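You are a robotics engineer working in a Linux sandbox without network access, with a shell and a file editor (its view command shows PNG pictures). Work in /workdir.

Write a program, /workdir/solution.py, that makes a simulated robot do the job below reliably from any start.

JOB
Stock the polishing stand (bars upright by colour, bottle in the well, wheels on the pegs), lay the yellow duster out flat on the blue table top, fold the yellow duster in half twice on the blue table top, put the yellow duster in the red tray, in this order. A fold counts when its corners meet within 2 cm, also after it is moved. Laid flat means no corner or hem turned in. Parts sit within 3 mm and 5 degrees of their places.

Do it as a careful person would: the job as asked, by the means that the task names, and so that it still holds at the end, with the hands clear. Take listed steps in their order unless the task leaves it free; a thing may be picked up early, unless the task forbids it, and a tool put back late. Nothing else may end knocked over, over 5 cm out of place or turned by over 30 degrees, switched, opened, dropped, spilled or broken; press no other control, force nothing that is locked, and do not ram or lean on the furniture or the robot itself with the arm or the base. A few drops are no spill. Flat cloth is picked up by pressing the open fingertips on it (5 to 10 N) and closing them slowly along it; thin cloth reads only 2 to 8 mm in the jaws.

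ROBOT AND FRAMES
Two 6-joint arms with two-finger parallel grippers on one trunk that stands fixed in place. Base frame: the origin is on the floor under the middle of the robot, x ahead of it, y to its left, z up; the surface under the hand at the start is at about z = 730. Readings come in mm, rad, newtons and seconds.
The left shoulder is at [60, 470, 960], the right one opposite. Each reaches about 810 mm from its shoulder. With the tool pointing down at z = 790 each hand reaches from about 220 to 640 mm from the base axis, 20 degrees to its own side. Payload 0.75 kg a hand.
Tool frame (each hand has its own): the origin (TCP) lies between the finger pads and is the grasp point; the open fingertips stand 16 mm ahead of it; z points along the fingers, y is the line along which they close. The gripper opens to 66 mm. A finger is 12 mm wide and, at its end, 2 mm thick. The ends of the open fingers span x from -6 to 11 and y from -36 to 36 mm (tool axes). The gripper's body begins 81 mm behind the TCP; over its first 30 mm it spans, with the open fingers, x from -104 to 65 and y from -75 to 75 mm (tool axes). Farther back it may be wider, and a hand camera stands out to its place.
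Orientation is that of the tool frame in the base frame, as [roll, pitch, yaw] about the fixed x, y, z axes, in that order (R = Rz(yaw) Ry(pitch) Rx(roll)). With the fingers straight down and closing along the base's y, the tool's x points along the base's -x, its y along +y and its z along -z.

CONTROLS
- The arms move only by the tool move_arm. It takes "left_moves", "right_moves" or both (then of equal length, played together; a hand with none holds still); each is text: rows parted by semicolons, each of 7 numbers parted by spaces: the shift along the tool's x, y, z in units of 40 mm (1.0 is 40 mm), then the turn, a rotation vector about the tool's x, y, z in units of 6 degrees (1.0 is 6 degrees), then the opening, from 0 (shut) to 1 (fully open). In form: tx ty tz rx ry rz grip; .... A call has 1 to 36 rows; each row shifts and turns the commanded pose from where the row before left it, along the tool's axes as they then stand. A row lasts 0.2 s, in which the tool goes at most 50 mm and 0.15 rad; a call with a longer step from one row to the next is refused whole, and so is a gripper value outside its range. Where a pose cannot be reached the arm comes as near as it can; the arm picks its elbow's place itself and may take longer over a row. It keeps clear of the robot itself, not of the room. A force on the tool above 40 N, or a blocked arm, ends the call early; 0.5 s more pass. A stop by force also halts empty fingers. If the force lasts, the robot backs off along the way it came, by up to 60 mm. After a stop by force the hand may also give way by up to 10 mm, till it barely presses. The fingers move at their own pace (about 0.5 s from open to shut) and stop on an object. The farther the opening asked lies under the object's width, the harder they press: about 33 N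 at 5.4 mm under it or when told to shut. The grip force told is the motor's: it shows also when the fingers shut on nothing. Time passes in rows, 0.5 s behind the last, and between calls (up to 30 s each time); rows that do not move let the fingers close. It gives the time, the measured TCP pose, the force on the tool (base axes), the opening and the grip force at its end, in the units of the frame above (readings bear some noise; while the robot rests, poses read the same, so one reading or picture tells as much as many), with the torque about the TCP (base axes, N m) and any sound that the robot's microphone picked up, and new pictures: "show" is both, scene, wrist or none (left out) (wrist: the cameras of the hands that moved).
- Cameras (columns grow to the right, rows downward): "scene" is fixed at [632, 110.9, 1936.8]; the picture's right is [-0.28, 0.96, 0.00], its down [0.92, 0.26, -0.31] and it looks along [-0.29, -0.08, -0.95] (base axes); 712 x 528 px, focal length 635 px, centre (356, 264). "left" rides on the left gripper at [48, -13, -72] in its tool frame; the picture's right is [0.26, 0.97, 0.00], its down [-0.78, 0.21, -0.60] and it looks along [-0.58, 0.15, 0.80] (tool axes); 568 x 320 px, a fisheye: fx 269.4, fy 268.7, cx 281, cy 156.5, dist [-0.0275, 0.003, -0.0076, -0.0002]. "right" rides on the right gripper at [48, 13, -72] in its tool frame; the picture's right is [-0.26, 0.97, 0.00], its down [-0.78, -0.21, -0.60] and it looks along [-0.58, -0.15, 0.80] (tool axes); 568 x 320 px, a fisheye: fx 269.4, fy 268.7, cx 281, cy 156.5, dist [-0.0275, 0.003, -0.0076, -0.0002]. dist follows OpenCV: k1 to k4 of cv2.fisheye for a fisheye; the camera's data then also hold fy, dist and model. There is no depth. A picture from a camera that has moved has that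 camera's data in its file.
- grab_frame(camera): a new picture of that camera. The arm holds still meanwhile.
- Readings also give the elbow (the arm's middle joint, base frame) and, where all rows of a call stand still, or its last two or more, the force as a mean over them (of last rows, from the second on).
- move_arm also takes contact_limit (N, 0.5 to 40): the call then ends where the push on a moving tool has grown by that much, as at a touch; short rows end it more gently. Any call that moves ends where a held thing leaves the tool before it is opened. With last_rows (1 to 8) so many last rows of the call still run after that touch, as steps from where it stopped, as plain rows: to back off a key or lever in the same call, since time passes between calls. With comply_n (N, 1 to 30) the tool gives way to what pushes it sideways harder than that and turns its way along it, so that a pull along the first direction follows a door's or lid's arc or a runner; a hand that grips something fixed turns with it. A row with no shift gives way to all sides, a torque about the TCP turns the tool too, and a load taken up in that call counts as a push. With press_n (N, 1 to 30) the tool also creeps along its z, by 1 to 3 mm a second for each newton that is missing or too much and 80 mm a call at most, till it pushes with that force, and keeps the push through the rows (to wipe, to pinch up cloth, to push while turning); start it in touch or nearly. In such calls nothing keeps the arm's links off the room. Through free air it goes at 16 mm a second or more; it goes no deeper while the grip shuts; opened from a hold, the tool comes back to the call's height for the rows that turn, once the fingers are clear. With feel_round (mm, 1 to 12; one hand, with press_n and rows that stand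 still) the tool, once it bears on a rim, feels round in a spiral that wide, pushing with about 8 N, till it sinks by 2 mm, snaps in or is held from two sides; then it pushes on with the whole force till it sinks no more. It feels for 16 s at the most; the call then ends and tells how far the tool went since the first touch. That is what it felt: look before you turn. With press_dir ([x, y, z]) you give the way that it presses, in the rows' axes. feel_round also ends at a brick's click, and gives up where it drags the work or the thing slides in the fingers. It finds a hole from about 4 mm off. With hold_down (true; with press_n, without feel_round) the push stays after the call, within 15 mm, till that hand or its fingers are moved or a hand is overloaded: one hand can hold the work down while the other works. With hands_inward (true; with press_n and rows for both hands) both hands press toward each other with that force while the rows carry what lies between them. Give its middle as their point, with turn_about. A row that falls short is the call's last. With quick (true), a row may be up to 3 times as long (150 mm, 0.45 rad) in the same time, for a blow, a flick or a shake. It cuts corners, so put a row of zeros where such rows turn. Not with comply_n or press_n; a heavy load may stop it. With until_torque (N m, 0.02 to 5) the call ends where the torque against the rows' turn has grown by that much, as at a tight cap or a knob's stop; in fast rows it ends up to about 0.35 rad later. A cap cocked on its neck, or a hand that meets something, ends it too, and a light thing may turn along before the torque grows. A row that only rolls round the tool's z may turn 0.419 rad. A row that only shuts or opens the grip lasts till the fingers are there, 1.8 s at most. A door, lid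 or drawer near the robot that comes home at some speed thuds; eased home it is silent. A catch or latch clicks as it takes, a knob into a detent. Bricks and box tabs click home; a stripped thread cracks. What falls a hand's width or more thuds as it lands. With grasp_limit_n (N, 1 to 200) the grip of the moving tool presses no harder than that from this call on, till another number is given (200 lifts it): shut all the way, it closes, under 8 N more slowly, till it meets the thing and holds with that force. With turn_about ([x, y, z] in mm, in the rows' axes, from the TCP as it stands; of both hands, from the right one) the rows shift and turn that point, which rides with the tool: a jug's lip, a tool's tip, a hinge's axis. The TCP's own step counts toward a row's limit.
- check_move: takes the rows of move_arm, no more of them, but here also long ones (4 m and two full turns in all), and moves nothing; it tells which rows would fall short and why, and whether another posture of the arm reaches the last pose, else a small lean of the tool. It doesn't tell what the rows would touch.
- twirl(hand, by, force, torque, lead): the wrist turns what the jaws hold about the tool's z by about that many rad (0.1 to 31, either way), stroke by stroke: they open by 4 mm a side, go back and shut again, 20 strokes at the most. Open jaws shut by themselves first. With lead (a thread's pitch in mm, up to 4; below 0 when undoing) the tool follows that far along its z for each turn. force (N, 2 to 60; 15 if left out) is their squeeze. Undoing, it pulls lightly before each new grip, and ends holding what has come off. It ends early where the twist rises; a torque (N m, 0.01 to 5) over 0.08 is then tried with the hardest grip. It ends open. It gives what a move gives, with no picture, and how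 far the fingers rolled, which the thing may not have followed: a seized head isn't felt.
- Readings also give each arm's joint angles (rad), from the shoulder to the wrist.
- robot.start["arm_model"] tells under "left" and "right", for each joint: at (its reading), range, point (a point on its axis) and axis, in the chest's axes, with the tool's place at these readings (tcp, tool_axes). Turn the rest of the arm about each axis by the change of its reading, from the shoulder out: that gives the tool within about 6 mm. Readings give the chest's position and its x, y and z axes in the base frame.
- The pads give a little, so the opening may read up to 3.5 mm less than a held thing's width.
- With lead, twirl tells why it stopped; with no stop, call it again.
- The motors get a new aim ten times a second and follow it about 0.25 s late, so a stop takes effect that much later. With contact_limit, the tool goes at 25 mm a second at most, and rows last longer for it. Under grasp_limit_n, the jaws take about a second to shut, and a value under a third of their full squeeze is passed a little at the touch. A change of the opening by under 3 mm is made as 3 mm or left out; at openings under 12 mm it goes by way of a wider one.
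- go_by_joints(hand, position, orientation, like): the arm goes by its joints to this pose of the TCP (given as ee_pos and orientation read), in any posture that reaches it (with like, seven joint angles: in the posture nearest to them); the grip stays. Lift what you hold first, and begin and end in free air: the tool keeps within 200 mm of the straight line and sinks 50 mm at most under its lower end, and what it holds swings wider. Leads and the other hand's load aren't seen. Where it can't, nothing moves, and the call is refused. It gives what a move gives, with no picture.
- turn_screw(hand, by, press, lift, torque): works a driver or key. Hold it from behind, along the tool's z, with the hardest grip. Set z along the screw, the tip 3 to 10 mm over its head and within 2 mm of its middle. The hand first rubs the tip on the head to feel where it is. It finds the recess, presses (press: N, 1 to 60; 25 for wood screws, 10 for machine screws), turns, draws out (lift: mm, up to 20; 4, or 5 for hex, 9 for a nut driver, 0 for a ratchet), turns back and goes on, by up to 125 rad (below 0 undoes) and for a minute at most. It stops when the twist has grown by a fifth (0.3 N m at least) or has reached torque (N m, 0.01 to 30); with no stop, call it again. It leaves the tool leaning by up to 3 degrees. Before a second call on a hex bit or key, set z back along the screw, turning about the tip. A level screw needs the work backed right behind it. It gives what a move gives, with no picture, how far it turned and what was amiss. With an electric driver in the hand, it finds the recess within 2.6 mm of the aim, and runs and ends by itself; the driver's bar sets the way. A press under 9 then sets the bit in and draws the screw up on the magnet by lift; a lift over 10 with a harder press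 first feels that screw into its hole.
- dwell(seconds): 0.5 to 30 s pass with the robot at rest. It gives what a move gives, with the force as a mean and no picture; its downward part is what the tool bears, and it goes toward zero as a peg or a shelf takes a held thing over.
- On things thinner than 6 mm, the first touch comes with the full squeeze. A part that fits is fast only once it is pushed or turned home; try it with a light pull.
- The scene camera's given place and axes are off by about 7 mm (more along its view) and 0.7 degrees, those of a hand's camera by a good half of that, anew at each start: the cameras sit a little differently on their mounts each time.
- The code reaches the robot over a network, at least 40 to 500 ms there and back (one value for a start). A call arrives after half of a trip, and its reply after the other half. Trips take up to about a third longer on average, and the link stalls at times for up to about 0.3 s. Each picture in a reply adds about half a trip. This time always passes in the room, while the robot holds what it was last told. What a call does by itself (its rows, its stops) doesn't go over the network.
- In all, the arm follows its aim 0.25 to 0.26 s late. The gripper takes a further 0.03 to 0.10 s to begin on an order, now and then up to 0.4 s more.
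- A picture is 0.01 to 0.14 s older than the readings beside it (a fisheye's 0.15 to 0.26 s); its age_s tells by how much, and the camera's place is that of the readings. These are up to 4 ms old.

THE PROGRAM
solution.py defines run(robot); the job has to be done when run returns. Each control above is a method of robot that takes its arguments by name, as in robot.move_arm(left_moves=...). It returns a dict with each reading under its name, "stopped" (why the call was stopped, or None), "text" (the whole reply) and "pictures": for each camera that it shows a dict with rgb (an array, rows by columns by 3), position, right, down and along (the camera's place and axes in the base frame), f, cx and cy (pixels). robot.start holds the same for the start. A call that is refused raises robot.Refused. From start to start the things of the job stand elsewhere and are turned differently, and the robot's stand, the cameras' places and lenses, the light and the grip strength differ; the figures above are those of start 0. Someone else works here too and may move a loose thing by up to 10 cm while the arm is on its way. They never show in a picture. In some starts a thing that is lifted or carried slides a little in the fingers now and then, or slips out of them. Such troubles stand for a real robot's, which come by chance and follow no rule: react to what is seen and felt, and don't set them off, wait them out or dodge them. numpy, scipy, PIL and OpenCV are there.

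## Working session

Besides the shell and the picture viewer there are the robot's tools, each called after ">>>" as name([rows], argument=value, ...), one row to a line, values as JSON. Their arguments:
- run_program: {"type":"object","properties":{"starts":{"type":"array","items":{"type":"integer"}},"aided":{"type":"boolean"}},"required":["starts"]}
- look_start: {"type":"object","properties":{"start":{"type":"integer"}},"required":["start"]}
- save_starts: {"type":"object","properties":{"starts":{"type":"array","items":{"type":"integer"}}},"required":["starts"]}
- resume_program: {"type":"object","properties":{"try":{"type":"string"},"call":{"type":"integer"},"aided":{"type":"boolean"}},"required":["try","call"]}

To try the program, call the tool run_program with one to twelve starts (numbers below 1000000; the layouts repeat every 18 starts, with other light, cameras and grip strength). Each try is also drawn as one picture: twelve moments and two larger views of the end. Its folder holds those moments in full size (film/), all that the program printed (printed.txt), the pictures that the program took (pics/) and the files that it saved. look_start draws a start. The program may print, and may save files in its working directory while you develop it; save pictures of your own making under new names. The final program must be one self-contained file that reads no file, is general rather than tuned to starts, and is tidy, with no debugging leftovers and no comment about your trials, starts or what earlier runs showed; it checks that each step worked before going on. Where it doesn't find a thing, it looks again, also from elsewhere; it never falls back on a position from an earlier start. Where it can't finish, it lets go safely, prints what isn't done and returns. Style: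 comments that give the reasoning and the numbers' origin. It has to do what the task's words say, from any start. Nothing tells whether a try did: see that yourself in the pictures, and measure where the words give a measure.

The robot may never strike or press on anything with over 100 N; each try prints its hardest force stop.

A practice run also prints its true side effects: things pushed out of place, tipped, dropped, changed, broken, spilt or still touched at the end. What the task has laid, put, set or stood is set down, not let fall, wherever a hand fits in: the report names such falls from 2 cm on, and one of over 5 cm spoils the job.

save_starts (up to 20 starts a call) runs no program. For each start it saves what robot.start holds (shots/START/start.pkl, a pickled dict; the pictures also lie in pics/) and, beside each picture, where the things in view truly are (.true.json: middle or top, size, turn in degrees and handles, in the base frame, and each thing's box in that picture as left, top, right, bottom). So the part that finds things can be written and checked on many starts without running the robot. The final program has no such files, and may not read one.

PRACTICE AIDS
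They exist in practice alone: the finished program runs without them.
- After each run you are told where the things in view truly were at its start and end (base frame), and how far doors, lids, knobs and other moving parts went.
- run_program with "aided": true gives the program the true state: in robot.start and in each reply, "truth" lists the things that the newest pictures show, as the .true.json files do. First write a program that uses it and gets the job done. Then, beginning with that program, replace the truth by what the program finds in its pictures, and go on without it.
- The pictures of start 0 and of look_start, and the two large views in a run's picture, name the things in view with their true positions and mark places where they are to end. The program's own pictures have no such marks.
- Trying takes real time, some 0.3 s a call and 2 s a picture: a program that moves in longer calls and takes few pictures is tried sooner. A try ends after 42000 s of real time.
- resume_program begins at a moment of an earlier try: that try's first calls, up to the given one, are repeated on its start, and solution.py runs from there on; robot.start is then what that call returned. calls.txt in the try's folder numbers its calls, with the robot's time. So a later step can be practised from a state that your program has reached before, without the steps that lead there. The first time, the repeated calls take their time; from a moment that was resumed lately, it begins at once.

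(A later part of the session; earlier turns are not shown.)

```bash
cd /workdir; cat dev/folds.py
```

```text
< truncated lines 92-141 >
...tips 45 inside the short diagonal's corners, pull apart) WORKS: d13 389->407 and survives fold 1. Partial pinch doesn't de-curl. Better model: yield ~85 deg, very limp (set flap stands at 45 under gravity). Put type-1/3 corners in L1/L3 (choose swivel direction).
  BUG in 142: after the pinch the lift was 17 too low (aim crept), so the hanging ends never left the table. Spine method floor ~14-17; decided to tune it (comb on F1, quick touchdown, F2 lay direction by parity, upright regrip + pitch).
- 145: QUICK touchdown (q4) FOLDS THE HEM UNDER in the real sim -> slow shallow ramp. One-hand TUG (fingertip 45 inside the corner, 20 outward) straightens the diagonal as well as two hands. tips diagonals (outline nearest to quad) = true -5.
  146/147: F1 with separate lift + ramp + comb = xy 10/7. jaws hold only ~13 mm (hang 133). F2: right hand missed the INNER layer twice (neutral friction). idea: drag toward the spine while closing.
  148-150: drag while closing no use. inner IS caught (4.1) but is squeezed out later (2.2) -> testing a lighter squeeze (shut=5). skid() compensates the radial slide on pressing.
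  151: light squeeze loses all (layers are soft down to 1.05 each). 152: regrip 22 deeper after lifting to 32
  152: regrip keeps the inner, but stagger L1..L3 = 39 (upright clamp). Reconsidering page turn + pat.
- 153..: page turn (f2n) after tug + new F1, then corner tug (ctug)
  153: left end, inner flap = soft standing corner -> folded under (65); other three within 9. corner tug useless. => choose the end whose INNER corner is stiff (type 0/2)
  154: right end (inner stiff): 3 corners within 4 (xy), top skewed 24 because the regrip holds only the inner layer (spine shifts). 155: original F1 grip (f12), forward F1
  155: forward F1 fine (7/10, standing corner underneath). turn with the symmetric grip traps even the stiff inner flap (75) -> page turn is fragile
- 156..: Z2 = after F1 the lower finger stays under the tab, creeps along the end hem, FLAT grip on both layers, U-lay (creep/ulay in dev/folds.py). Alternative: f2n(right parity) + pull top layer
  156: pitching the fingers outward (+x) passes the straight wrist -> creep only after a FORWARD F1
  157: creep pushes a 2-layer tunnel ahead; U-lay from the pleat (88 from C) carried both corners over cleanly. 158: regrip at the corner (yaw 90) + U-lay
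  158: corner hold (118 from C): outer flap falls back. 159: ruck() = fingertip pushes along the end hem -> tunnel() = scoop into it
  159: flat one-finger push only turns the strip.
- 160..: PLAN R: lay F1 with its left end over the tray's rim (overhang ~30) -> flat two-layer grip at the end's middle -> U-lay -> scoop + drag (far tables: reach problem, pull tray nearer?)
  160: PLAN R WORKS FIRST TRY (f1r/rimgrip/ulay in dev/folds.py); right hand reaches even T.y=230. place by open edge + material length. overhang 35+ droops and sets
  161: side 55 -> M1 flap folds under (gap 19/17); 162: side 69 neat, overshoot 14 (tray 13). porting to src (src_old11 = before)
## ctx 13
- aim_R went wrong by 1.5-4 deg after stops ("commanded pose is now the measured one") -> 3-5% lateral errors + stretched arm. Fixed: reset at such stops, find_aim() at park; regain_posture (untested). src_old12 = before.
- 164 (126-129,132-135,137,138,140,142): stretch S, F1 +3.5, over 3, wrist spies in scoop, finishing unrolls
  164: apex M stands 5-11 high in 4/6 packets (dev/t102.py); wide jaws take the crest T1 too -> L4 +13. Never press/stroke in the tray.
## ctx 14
def rel(w, tag):
    w.release(); cloth = w.duster(); report(w, tag, cloth); return cloth
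def G(**k): globals().update(k)
def peek(w, tag):
    if hasattr(w, 'rig'):
        w.rig.snap(); print('  ', tag, w.rig.s.corners().astype(int).tolist()); return
    if K.get('wrist'): w.look(w.right)
    w.look(); cloth_truth(w, tag); note('jaws', w.left.width, w.right.width)
def survey(w, cloth, tag='', high=110):
    middle, ahead, size = cloth.frame(); a = w.left; ns = []
    for k, (x, y) in enumerate(((45, 15), (45, -20), (45, -55))):
        pose = tips_at(at(middle + x * ahead + y * left_of(ahead), high), angle_of(ahead), -0 * DEG)
        w.fly(a, pose, opening=66) if not k else w.go(a, pose)
        ns.append(w.look(a).number)
    note('SURVEY', tag, ns)
def tc(w, tag):
    w.look(); t = true(w, 'yellow duster')[0]; c = np.array(t['own_corners']) - (0, 0, 730)
    d = norm(c[:, None] - c); 
    note(tag, 'TC', c.astype(int).tolist(), 'top %d' % (t['top_z'] - 730), 'd', np.round([d[0, 2], d[1, 3]]) if d[d > 0].min() > 120 else np.round(np.unique(d[(d > 0) & (d < 120)])[-2:])); return c
def tug(w, c, k, pull=14, force=3):
    q = c.quad(); arm = w.left
    for end in q[[k, k - 2]]:
        out = unit(end - q.mean(0)); spots = [at(end + (s - 45) * out, 0) for s in np.linspace(0, pull, 5)]
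        path = max(([tips_at(spot, bearing(arm, spot), lean * DEG) for spot in spots] for lean in (0, 8, -8, 16, -16, 24, -24, 32, 40)), key=lambda path: min(0.06, *map(arm.room, path)))
        w.touch(arm, path[0], 0, force)
        w.play({arm: [pose.moved(arm.pose.p + arm.slack - path[0].p) for pose in path[1:]]}, pressing=True)
        w.go(arm, arm.pose.raised(30), speed=6); w.let_go(arm); tc(w, 'tugged')
def drag(w, start, vec, force=3, thick=0, span=0):
    arm = w.left; spots = [at(start + s * vec, thick) for s in np.linspace(0, 1, int(norm(vec) / 5) + 1)]
    path = max(([tips_at(spot, bearing(arm, spot), lean * DEG) for spot in spots] for lean in (0, 8, -8, 16, -16, 24, -24, 32, 40)), key=lambda path: min(0.06, *map(arm.room, path)))
    w.touch(arm, path[0], span, force)
    w.play({arm: [pose.moved(arm.pose.p + arm.slack - path[0].p) for pose in path[1:]]}, pressing=True)
    w.go(arm, arm.pose.raised(30), speed=6); w.let_go(arm)
def f1r(w, cloth, over=34., x=322., run=160., up=25., spy=False, low=20):
    _, ahead, _ = cloth.frame(); corners = cloth.quad()
    right, left = (corners[np.argsort(side * corners @ left_of(ahead))[:2]].mean(0) for side in (1, -1))
    across = unit(left - right); centre, width = cloth.chord((left + right) / 2, across, 24)
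    pair = w.best_pair(*[w.pinch_options(arm, centre + (side * (width / 2 - 13) + 2) * across, across, (0,), SPINE_SPAN) for arm, side in zip(w.arms, (1, -1))])
    apart = w.pinch_both(*pair[1:], SPINE_SPAN, together=True) + np.clip(0.7 * (SIDE - width), 0, 6)
    w.raise_ridge(); hang = HALF - 13; end = np.array([x, w.lane[1] + over - HALF]); way = -X; slope = up / apart
    here = (tips(w.left) + tips(w.right)) / 2; start = end - run * way
    w.carry_both([at(here, 70), at(here, hang + 27 + up / 2), at(start, hang + 27 + up / 2), at(start, hang + 6 + up / 2)], apart, 15, slope=slope)
    note('tilts', [np.arccos(-a.pose.R[2, 2]) / DEG for a in w.arms])
    if spy: peek(w, 'hung')
    w.carry_both([at(end - step * way, max(low, height) + up / 2) for step, height in hang * DOUBLE_LAY], apart, 22, slope=slope)
    note('tilts', [np.arccos(-a.pose.R[2, 2]) / DEG for a in w.arms])
    if spy: peek(w, 'down')
    widths = np.array([13.0, 32.0, 50.0])
    w.play({arm: [arm.pose.moved(np.r_[width / 2 * way, 0]) for width in widths] for arm in w.arms}, dict.fromkeys(w.arms, widths))
    w.play({arm: through([arm.pose, *(levelled(arm.pose, at(tips(arm)[:2] + 28 * way, height + up * (arm is w.left))) for height in (12, 70))], 10) for arm in w.arms})
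def rimgrip(w, c, deep=15., pitch=45., gape=40., z=9., zc=27., side=6., spy=False):
    arm = w.left; m, ahead, size = c.frame(); left = left_of(ahead)
    mid, width = c.chord(m, ahead, 40); right = mid + ((c.chord(mid, left, 50)[0] - mid) @ left - c.chord(mid, left, 50)[1] / 2) * left
    hi = cloth_in(c.view, 28.); cm, length = hi.chord(mid + side * ahead, left, 24); end = cm + length / 2 * left
    em, ew = hi.chord(end - 25 * left, ahead, 12); rm, rw = c.chord(right + 30 * left, ahead, 15)
    note('end', end, 'overhang', end[1] - w.lane[1], 'right', right, 'widths', ew, width, rw, 'asides', (em - mid) @ ahead, (rm - mid) @ ahead)
    end = end + ((em - end) @ ahead + side) * ahead
    def P(d, width, h): q = tips_at(at(end - d * left, h), angle_of(ahead), 0, -pitch * DEG); return q.moved(width / 2 * upper_finger(q))
    note('clear', [round(w.obstacles().clearance(q(hand_points(k)))) for q, k in ((P(-12, gape, z), gape), (P(deep, gape, z), gape), (P(deep, 6, zc), 6))], 'room', arm.room(P(deep, gape, z)))
    w.fly(arm, P(-12, gape, 80), opening=gape); w.go(arm, P(-12, gape, z + 3), P(deep, gape, z), speed=12)
    if spy: w.look(arm)
    widths = closing(gape, 7); w.play({arm: [P(deep, max(k, 6), zc + (z - zc) * max(0, k - 13) / (gape - 13)) for k in widths]}, {arm: widths}); note('flat grip', arm.width, tips(arm) - (0, 0, 730))
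    if spy: w.look(arm); peek(w, 'held')
    w.goal = right + ((rm - right) @ ahead + side) * ahead + deep * left; w.left_way = left; w.L = HALF - deep; w.pitch = pitch
def ulay(w, R=128., over=0., low=20., speed=14, spy=False, p1=None, comb=24, cz=15):
    arm = w.left; left = w.left_way; O = w.goal + w.L * left; h = angle_of(left) / DEG - 90; off = tips(arm)[:2] - O; off = off - off @ left * left
    if p1 is None: p1 = max(p for p in range(-20, 46, 3) if arm.room(tips_at(at(w.goal - 25 * left, low), h * DEG, 0, p * DEG)) > 0.02)
    S = lambda a: (at(O + R * np.cos(a * DEG) * left + off * max(0, 1 - a / 70), R * np.sin(a * DEG) + 2.5 + 5 * a / 180), h, 0, np.interp(a, (0, 40, 90, 130, 180), (w.pitch, w.pitch, 0, -p1, -p1)))
    path = gliding(arm, [S(a) for a in (25, 45, 70, 90)], speed); note('room', min(map(arm.room, path)), 'p1', p1); w.bear({arm: path})
    if spy: peek(w, 'apex')
    path = gliding(arm, [S(115), S(140), S(160), (at(w.goal - over * left, low), h, 0, -p1)], speed); note('room', min(map(arm.room, path)), w.obstacles().clearance(path[-1](hand_points(8))))
    w.bear({arm: path}); note('tips', tips(arm) - at(w.goal, 0))
    if spy: peek(w, 'down')
    upper, widths = upper_finger(arm.pose) if p1 > 3 else np.r_[left, 0], np.array([13.0, 20.0])
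    w.play({arm: [arm.pose.moved(upper * width / 2) for width in widths]}, {arm: widths})
    out = np.r_[-left, 0]
    w.go(arm, arm.pose.moved(comb * out - (low - cz) * UP), arm.pose.moved((comb + 4) * out + 50 * UP), speed=10)
def fr(w, c, a={}, b={}, u={}, spy=True, tray=True):
    f1r(w, c, spy=spy, **a); c = rel(w, 'f1'); rimgrip(w, c, spy=spy, **b); ulay(w, spy=spy, **u); c = rel(w, 'f2')
    if tray: w.into_tray(c); c = rel(w, 'tray')
    return c
def edge(c, point, way, half=12):
    m, length = c.chord(point, way, half); return m + length / 2 * way
def rimgrip(w, c, inside=10., pitch=45., gape=40., z=9., zc=27., side=55., spy=False):
    arm = w.left; m, ahead, size = c.frame(); left = left_of(ahead)
    rim = m + (w.lane[1] - m[1]) / left[1] * left
    spot = edge(cloth_in(c.view, 29.), rim, ahead, 8) - side * ahead
    right = edge(c, edge(c, m - 120 * left, ahead, 15) - side * ahead, -left, 40)
    note('spot', spot, 'right', right, 'overhang', SIDE - 2 - (spot - right) @ left)
    def P(d, width, h): q = tips_at(at(spot + d * left, h), angle_of(ahead), 0, -pitch * DEG); return q.moved(width / 2 * upper_finger(q))
    note('clear', [round(w.obstacles().clearance(q(hand_points(k)))) for q, k in ((P(45, gape, z), gape), (P(inside, gape, z), gape), (P(inside, 6, zc), 6))], 'room', arm.room(P(inside, gape, z)))
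    w.fly(arm, P(45, gape, 80), opening=gape); w.go(arm, P(45, gape, z + 3), P(inside + 2, gape, z), speed=12); note('under', tips(arm) - P(inside + 2, gape, z)(PINCH))
    if spy: w.look(arm)
    widths = closing(gape, 7); w.play({arm: [P(inside, max(k, 6), zc + (z - zc) * max(0, k - 13) / (gape - 13)) for k in widths]}, {arm: widths}); note('flat grip', arm.width, tips(arm) - at(spot, 0))
    if spy: w.look(arm); peek(w, 'held')
    deep = SIDE - 2 - (tips(arm)[:2] - right) @ left; note('tips', tips(arm) - (0, 0, 730), 'deep', deep)
    w.goal = right + ((tips(arm)[:2] - spot) @ ahead) * ahead + deep * left; w.left_way = left; w.L = HALF - deep; w.pitch = pitch
def ulay(w, dR=-2., over=4., low=20., speed=14, spy=False, p1=None, comb=24, cz=15, sweep=8.):
    arm = w.left; left = w.left_way; O = w.goal + w.L * left; h = angle_of(left) / DEG - 90; off = tips(arm)[:2] - O; off = off - off @ left * left; R = w.L + dR; ahead = -left_of(left)
    if p1 is None: p1 = max(p for p in range(-20, 46, 3) if arm.room(tips_at(at(w.goal - 25 * left, low), h * DEG, 0, p * DEG)) > 0.02)
    S = lambda a: (at(O + R * np.cos(a * DEG) * left + off * max(0, 1 - a / 70) + np.interp(a, (90, 150, 180), (0, sweep, sweep)) * ahead, R * np.sin(a * DEG) + 2.5 + 5 * a / 180), h, 0, np.interp(a, (0, 40, 90, 130, 180), (w.pitch, w.pitch, 0, -p1, -p1)))
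    path = gliding(arm, [S(a) for a in (25, 45, 70, 90)], speed); note('room', min(map(arm.room, path)), 'p1', p1); w.bear({arm: path})
    if spy: peek(w, 'apex')
    path = gliding(arm, [S(115), S(140), S(160), (at(w.goal - over * left, low), h, 0, -p1)], speed); note('room', min(map(arm.room, path)), w.obstacles().clearance(path[-1](hand_points(8))))
    w.bear({arm: path}); note('tips', tips(arm) - at(w.goal, 0)); w.settle({arm: path[-1]}, 1.5, 2); note('tips', tips(arm) - at(w.goal, 0))
    if spy: w.look(arm); peek(w, 'down')
    upper, widths = upper_finger(arm.pose) if p1 > 3 else np.r_[left, 0], np.array([13.0, 20.0])
    w.play({arm: [arm.pose.moved(upper * width / 2) for width in widths]}, {arm: widths})
    out = np.r_[-left, 0]
    w.go(arm, arm.pose.moved(comb * out - (low - cz) * UP), arm.pose.moved((comb + 4) * out + 50 * UP), speed=10)
def layers(w):
    """the corners of layers 2-4 less that of layer 1"""
    t = true(w, 'yellow duster')
    if not t or not hasattr(w, 'order'): return ''
    c = np.array(t[0]['own_corners'])[w.order]
    return ' '.join(','.join('%d' % round(x) for x in d) for d in c[1:] - c[0]) + ' top %d' % (t[0]['top_z'] - 730)
def wpeek(w, tag):
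    n = w.look(w.left).number; a = w.left
    note('W', tag, n, 'jaws %.1f' % a.width, 'low %.1f' % (a.pose(PINCH + [(0, a.width / 2, 0), (0, -a.width / 2, 0)])[:, 2].min() - 730), layers(w))
_f1 = Folder.fold_first
def _ordered(w, cloth):
    t = true(w, 'yellow duster')
    if t:
        m, a, _ = cloth.frame(); loc = (np.array(t[0]['own_corners'])[:, :2] - m) @ np.array([a, left_of(a)]).T
        w.order = [np.argmax(loc @ s) for s in ((-1, -1), (1, -1), (1, 1), (-1, 1))]
    _f1(w, cloth)
Folder.fold_first = _ordered
def finish(w):
    for k in range(4):
        c = w.duster(14); m, ahead, size = c.frame(); left = left_of(ahead)
        if size.max() > 180: return
        spot, way, lead = [(m + (size[1] / 2 - 16) * left, -left, 20), (m + (size[1] / 2 - 14) * left + 48 * ahead, -left, 18),
                           (m + 40 * ahead, unit(0.35 * ahead - left), 0), (m, unit(-ahead - left), 0)][k]
        w.unroll(spot, way, lead, TRAY_FLOOR + 4 * LAYER); w.release(); report(w, 'finish%d' % k, w.duster(14))
```

```bash
cd /workdir/dev && cat t104.py; python3 t104.py 163 3; python3 t104.py 164 3; cat debug.py; cat exp.py | head -80
```

```text
"""layers after each fold"""
from off import *
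import re
for d in sorted(glob.glob('/workdir/runs/%s_*'%sys.argv[1])):
    L=open(d+'/out.txt').read().split('\n'); have=sorted(int(f.split('/v')[-1][:-4]) for f in glob.glob(d+'/v*.pkl')); k=0; done=''
    def C(l):
        n=max(h for h in have if h<=int(l[1:].split()[0])); t=[t for t in pickle.load(open(d+'/v%03d.pkl'%n,'rb'))['truth'] if t['name']=='yellow duster']; return np.array(t[0]['own_corners'])-(0,0,730)
    f=lambda v:','.join('%d'%x for x in v)
    for l in L:
        if 'DOING' in l: done=l.split()[-1]
        if l.endswith('FLAT'):
            k+=1
            if k>int(sys.argv[2]): break
            c=C(l); loc=c[:,:2]-c[:,:2].mean(0); o=[np.argmax(loc@s) for s in ((-1,-1),(1,-1),(1,1),(-1,1))]; c=c[o]
            print('\n'+d.split('start')[-1],done,'L1=%d'%o[0],'z',f(c[:,2]),'d',f([norm(c[0]-c[2]),norm(c[1]-c[3])]),end=' ')
        if re.search('= (fold_first|_ordered)',l): c=C(l)[o]; print('| F1 R',f(c[1]-c[0]),'L',f(c[2]-c[3]),'z4 %d'%c[3,2],end=' ')
        if '= fold_second' in l: c=C(l)[o]; print('| F2',*[f(x) for x in c[1:]-c[0]],'=%d'%norm(c[:,None]-c).max(),end=' ')

108 TWLF L1=2 z 1,6,2,1 d 410,411 | F1 R 1,1,6 L 1,2,4 z4 25 | F2 2,1,7 -9,-9,15 -7,-4,17 =19 
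109 TWL L1=1 z 1,1,1,1 d 405,412 | F1 R 7,-6,5 L 5,-4,3 z4 33 | F2 6,-6,2 6,-8,8 2,-4,11 =12 
109 TTTTTTTTWI L1=0 z 4,12,3,4 d 412,383 | F1 R -7,17,13 L 7,7,4 z4 27 | F2 -5,15,10 1,-6,21 8,10,19 =24 
109 TTTWWFILILI L1=0 z 7,10,3,1 d 409,391 | F1 R 15,22,10 L 11,8,7 z4 21 | F2 17,15,10 8,-4,8 0,12,12 =24 
110 T!TRWW!WIF!IFILIOL L1=0 z 1,11,2,15 d 408,388 | F1 R -5,6,11 L 16,8,14 z4 18 | F2 -2,8,10 -4,-5,10 -15,19,20 =31 
110 TRWWTW L1=1 z 6,6,10,11 d 389,409 | F1 R 4,-20,9 L 64,-34,14 z4 17 
110 TRWLTWTTWI L1=0 z 1,14,16,6 d 404,376 | F1 R -5,18,9 L 7,-35,-27 z4 39 
112 TWIL L1=0 z 1,2,8,1 d 405,412 | F1 R 16,1,5 L 26,9,1 z4 41 | F2 16,1,0 15,-6,0 11,7,6 =16 
112 TTWL L1=2 z 10,1,7,7 d 405,402 | F1 R 4,3,2 L 33,12,9 z4 22 | F2 4,3,0 5,-25,-1 -11,2,23 =39 
112 TTWTTWW L1=3 z 8,12,1,8 d 394,403 | F1 R 10,-7,6 L -7,-5,-1 z4 34 | F2 9,-7,7 -57,129,2 6,27,8 =151 
113 TTTWWI L1=1 z 2,4,8,1 d 404,415 | F1 R 11,-6,2 L 15,-9,2 z4 36 | F2 10,-6,1 7,-5,3 -4,-5,6 =14 
113 TTTRTTTWWWWTTTLI L1=3 z 4,6,19,4 d 399,413 | F1 R 16,-2,4 L 4,-23,12 z4 33 | F2 16,-2,1 13,-11,0 5,-6,23 =24 
113 TT!TWWI L1=3 z 4,15,16,1 d 398,403 | F1 R 7,5,17 L 5,-9,2 z4 43 | F2 7,6,18 -61,116,14 17,35,-2 =131 
115 TWWLI L1=2 z 2,20,1,4 d 408,399 | F1 R -8,-2,20 L 10,4,9 z4 17 | F2 3,-4,7 -4,-29,3 -16,-20,8 =29 
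115 TTTWTTTTWFIWLI L1=0 z 1,10,7,1 d 410,401 | F1 R 0,8,11 L 10,1,16 z4 28 | F2 3,7,7 -4,-6,9 -7,9,13 =17 
115 TTTTTTWI L1=3 z 1,1,1,8 d 401,408 | F1 R 23,3,0 L -6,-7,3 z4 30 | F2 20,3,0 -4,6,4 11,8,12 =24 
116 TWLIF!ILI L1=0 z 1,3,1,1 d 412,407 | F1 R 4,4,3 L 4,9,-1 z4 26 | F2 4,4,2 0,1,5 0,17,5 =17 
118 TWL!L L1=2 z 1,1,2,1 d 377,407 | F1 R -28,-11,-10 L 27,-17,17 z4 15 
118 TTTW!TWTTTTTRWTWFLILIOIWI L1=0 z 5,15,7,25 d 413,386 | F1 R -4,2,15 L 15,7,30 z4 11 | F2 3,1,11 -7,-5,7 -31,28,26 =49 
120 TTTTWL!LI L1=3 z 1,2,23,16 d 384,410 | F1 R 11,-10,2 L -3,-38,-4 z4 32 | F2 9,-10,0 37,3,0 33,9,20 =39 
120 TTTTWLILI L1=3 z 1,7,3,1 d 388,410 | F1 R 8,-9,6 L 9,-21,4 z4 28 | F2 7,-8,6 11,7,12 6,-7,20 =22 
120 TTTTTTTTRWFIL L1=2 z 1,6,1,13 d 405,387 | F1 R 6,10,8 L 8,14,9 z4 29 | F2 8,9,7 3,-12,9 -6,11,19 =26 
121 TL L1=3 z 1,1,4,1 d 408,411 | F1 R 8,-5,2 L 7,-2,7 z4 18 | F2 8,-5,2 6,-2,14 3,2,14 =15 
123 TLLL L1=2 z 2,8,1,1 d 405,411 | F1 R 8,-1,8 L 11,7,0 z4 26 | F2 9,-2,3 7,-16,7 4,1,7 =18 
123 TTWTWW!LIFI L1=1 z 9,6,1,1 d 406,401 | F1 R 9,-4,0 L 5,-3,-1 z4 34 | F2 10,-3,0 8,-6,6 1,-3,9 =12 
123 TTTW!W!TTTTWTWIL L1=1 z 15,6,10,1 d 385,408 | F1 R 14,-13,9 L 10,-9,21 z4 12 | F2 8,-8,5 -12,-18,13 -22,-1,37 =44 
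126 TFLS L1=2 z 1,16,1,1 d 413,410 | F1 R 2,-1,16 L 7,7,5 z4 30 | F2 7,-2,9 3,-17,7 -3,-7,9 =18 
128 TTWILFLIS L1=2 z 10,1,1,1 d 412,406 | F1 R 7,3,4 L 64,8,-9 z4 25 | F2 7,0,2 14,-19,13 8,-12,11 =26 
129 TRLI L1=1 z 3,3,1,34 d 261,144 | F1 R 0,0,0 L 124,111,-33 z4 34 | F2 0,0,0 87,247,-2 -37,136,31 =261 
132 TRWLI L1=2 z 15,3,1,1 d 405,408 | F1 R -2,-3,13 L 10,-1,2 z4 23 | F2 0,-2,3 -3,-3,6 -8,6,7 =12 
134 TWL L1=0 z 1,2,1,1 d 411,401 | F1 R 8,-6,2 L 29,14,5 z4 43 | F2 8,-6,1 15,-9,3 -4,2,5 =22 
137 T!TWWILTWS L1=0 z 6,1,1,5 d 414,407 | F1 R 12,11,0 L 4,7,7 z4 28 
138 TTTTWILIS L1=2 z 5,1,1,1 d 415,401 | F1 R 0,10,2 L 6,5,4 z4 35 | F2 2,3,0 5,-5,10 -1,4,10 =13 import pickle, time, traceback
np.set_printoptions(suppress=True, precision=1, linewidth=220)
_OUT = open('out.txt', 'w')
_STATE = {'n': 0, 't': 0, 'log': [], 'w0': time.time()}
def note(*words):
    print('[%d %.0fs %.0fw]' % (_STATE['n'], _STATE['t'], time.time() - _STATE['w0']), *[('%.2f' % w if isinstance(w, float) else w) for w in words], file=_OUT, flush=True)
class Spy:
    def __init__(s, robot): s.r = robot; s.start = robot.start; s.Refused = robot.Refused; s.truth = robot.start.get('truth')
    def __getattr__(s, name):
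        def call(**k):
            r = getattr(s.r, name)(**k); _STATE['n'] += 1; _STATE['t'] = r.get('time', _STATE['t'])
            if r.get('truth'): s.truth = r['truth']
            s.last = r
            if r.get('stopped'): note('STOP', r['stopped'][:70])
            ex = [l for l in r['text'].split('\n') if not l.startswith(('time', 'left_', 'right_', 'chest', 'left joints', 'right joints', 'taken', 'stopped', 'stops so far'))]
            if ex: note('TEXT', ' / '.join(ex)[:200])
            return r
        return call
_look = World.look
def _spy_look(self, arm=None):
    v = _look(self, arm)
    d = dict(rgb=v.rgb.astype(np.uint8), lens=v.lens.__dict__, p=v.pose.p, R=v.pose.R, clear=np.packbits(v.clear), ref=v.reference, name=arm.name if arm else 'scene',
             truth=getattr(self.robot, 'truth', None), hands={a.name: (a.pose.p, a.pose.R, a.width) for a in self.arms}, given={k: self.given[k] + self.errors[k] for k in ('stand', 'table') if k in self.given})
    pickle.dump(d, open('v%03d.pkl' % _STATE['n'], 'wb'))
    v.number = _STATE['n']
    return v
World.look = _spy_look
def save_world(w, f='world.pkl'):
    pickle.dump(dict(errors=w.errors, given={k: (v.p, v.R) if isinstance(v, Pose) else v for k, v in w.given.items()}, refs=w.references), open(f, 'wb'))
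class _P(pickle.Pickler):
    def persistent_id(s, o):
        if isinstance(o, Pose): return ('Pose', o.p, o.R)
        if isinstance(o, Part): return ('Part', o.colour, o.pose.p, o.pose.R)
        if isinstance(o, Arm): return ('Arm', o.name)
        if isinstance(o, (View, Matches, Spy)): return ('none',)
        return None
def checkpoint(w, tag=''):
    note('CHECKPOINT', tag)
    d = {k: v for k, v in w.__dict__.items() if k not in ('robot', 'sightings', 'left', 'right', 'arms')}
    _P(open('ck%03d.pkl' % _STATE['n'], 'wb')).dump(dict(w=d, arms={a.name: a.__dict__ for a in w.arms}, n=_STATE['n'], truth=w.robot.truth))
def restore(cls, robot, path):
    w = cls.__new__(cls); w.robot = Spy(robot); w.left = Arm.__new__(Arm); w.right = Arm.__new__(Arm); w.arms = (w.left, w.right); w.sightings = []
    class U(pickle.Unpickler):
        def persistent_load(s, i): return Pose(i[1], i[2]) if i[0] == 'Pose' else getattr(w, i[1]) if i[0] == 'Arm' else Part(i[1], Pose(i[2], i[3])) if i[0] == 'Part' else None
    d = U(open(path, 'rb')).load(); w.__dict__.update(d['w'])
    for k, v in d['arms'].items(): getattr(w, k).__dict__.update(v)
    for a in w.arms: a.senses = np.where([1, 0, 0, 1, 0, 1], -np.sign(a.shoulder[1]), 1); a.strayed = False
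    _STATE['n'] = d['n']
    if not w.robot.truth: w.robot.truth = d['truth']
    return w
def resumed(robot):
    """The checkpoint, of those named in dev/resume.txt, that fits the state in which this run begins."""
    if robot.start['time'] < 0.5: return None
    class U(pickle.Unpickler):
        def persistent_load(s, i): return i
    def miss(path):
        d = U(open(path, 'rb')).load()
        return sum(norm(d['arms'][n]['read_pose'][1] - robot.start[n + '_ee_pos']) for n in ('left', 'right'))
    paths = ['/workdir/runs/' + l.strip() for l in open('/workdir/dev/resume.txt') if l.strip()]
    best = min(paths, key=miss); note('resumed', best, miss(best))
    return best
def true(w, name): return [t for t in (w.robot.truth or []) if t['name'] == name]
def cloth_truth(w, tag=''):
    if tag in ('tent', 'sheet', 'laid') or tag.endswith('!'): w.look()
    t = true(w, 'yellow duster')
    if not t: note(tag, 'no cloth truth'); return None
    c = np.array(t[0]['own_corners']); c[:, 2] -= 730
    note(tag, 'CLOTH', c.astype(int).tolist(), 'top', t[0]['top_z'] - 730, 'open', t[0].get('lies_open'))
    return c
def report(w, tag, cloth, ok=None):
    t = true(w, 'yellow duster'); m, ahead, size = cloth.frame()
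    words = [np.round(size), 'short %d' % cloth.shortfalls().max(), 'fill %.3f' % (cloth.area / size.prod()), round(angle_of(ahead) / DEG), ok]
    if t:
        t = t[0]; c = np.array(t['own_corners']) - (0, 0, 730)
        local = np.c_[(c[:, :2] - m) @ np.array([ahead, left_of(ahead)]).T, c[:, 2]]
        gaps = [(round(norm(c[i] - c[j])), round(norm((c[i] - c[j])[:2]))) for i in range(4) for j in range(i) if norm(c[i] - c[j]) < 120]
        words = [np.round(local).astype(int).tolist(), 'top', round(t['top_z'] - 730), 'GAP', gaps if len(gaps) < 3 else np.max(gaps, 0)] + words
    note('=', tag, *words); note('LAYERS', tag, layers(w)); checkpoint(w)
    if PEEK and tag in ('fold_second', 'into_tray') and size.max() < 190:
        survey(w, cloth, tag); w.park()
PEEK = False
def queued():
    lines = open('/workdir/dev/queue.txt').read().strip().split('\n')
    open('/workdir/dev/queue.txt', 'w').write('\n'.join(lines[1:]) + '\n'); note('JOB', lines[0]); return lines[0]
```

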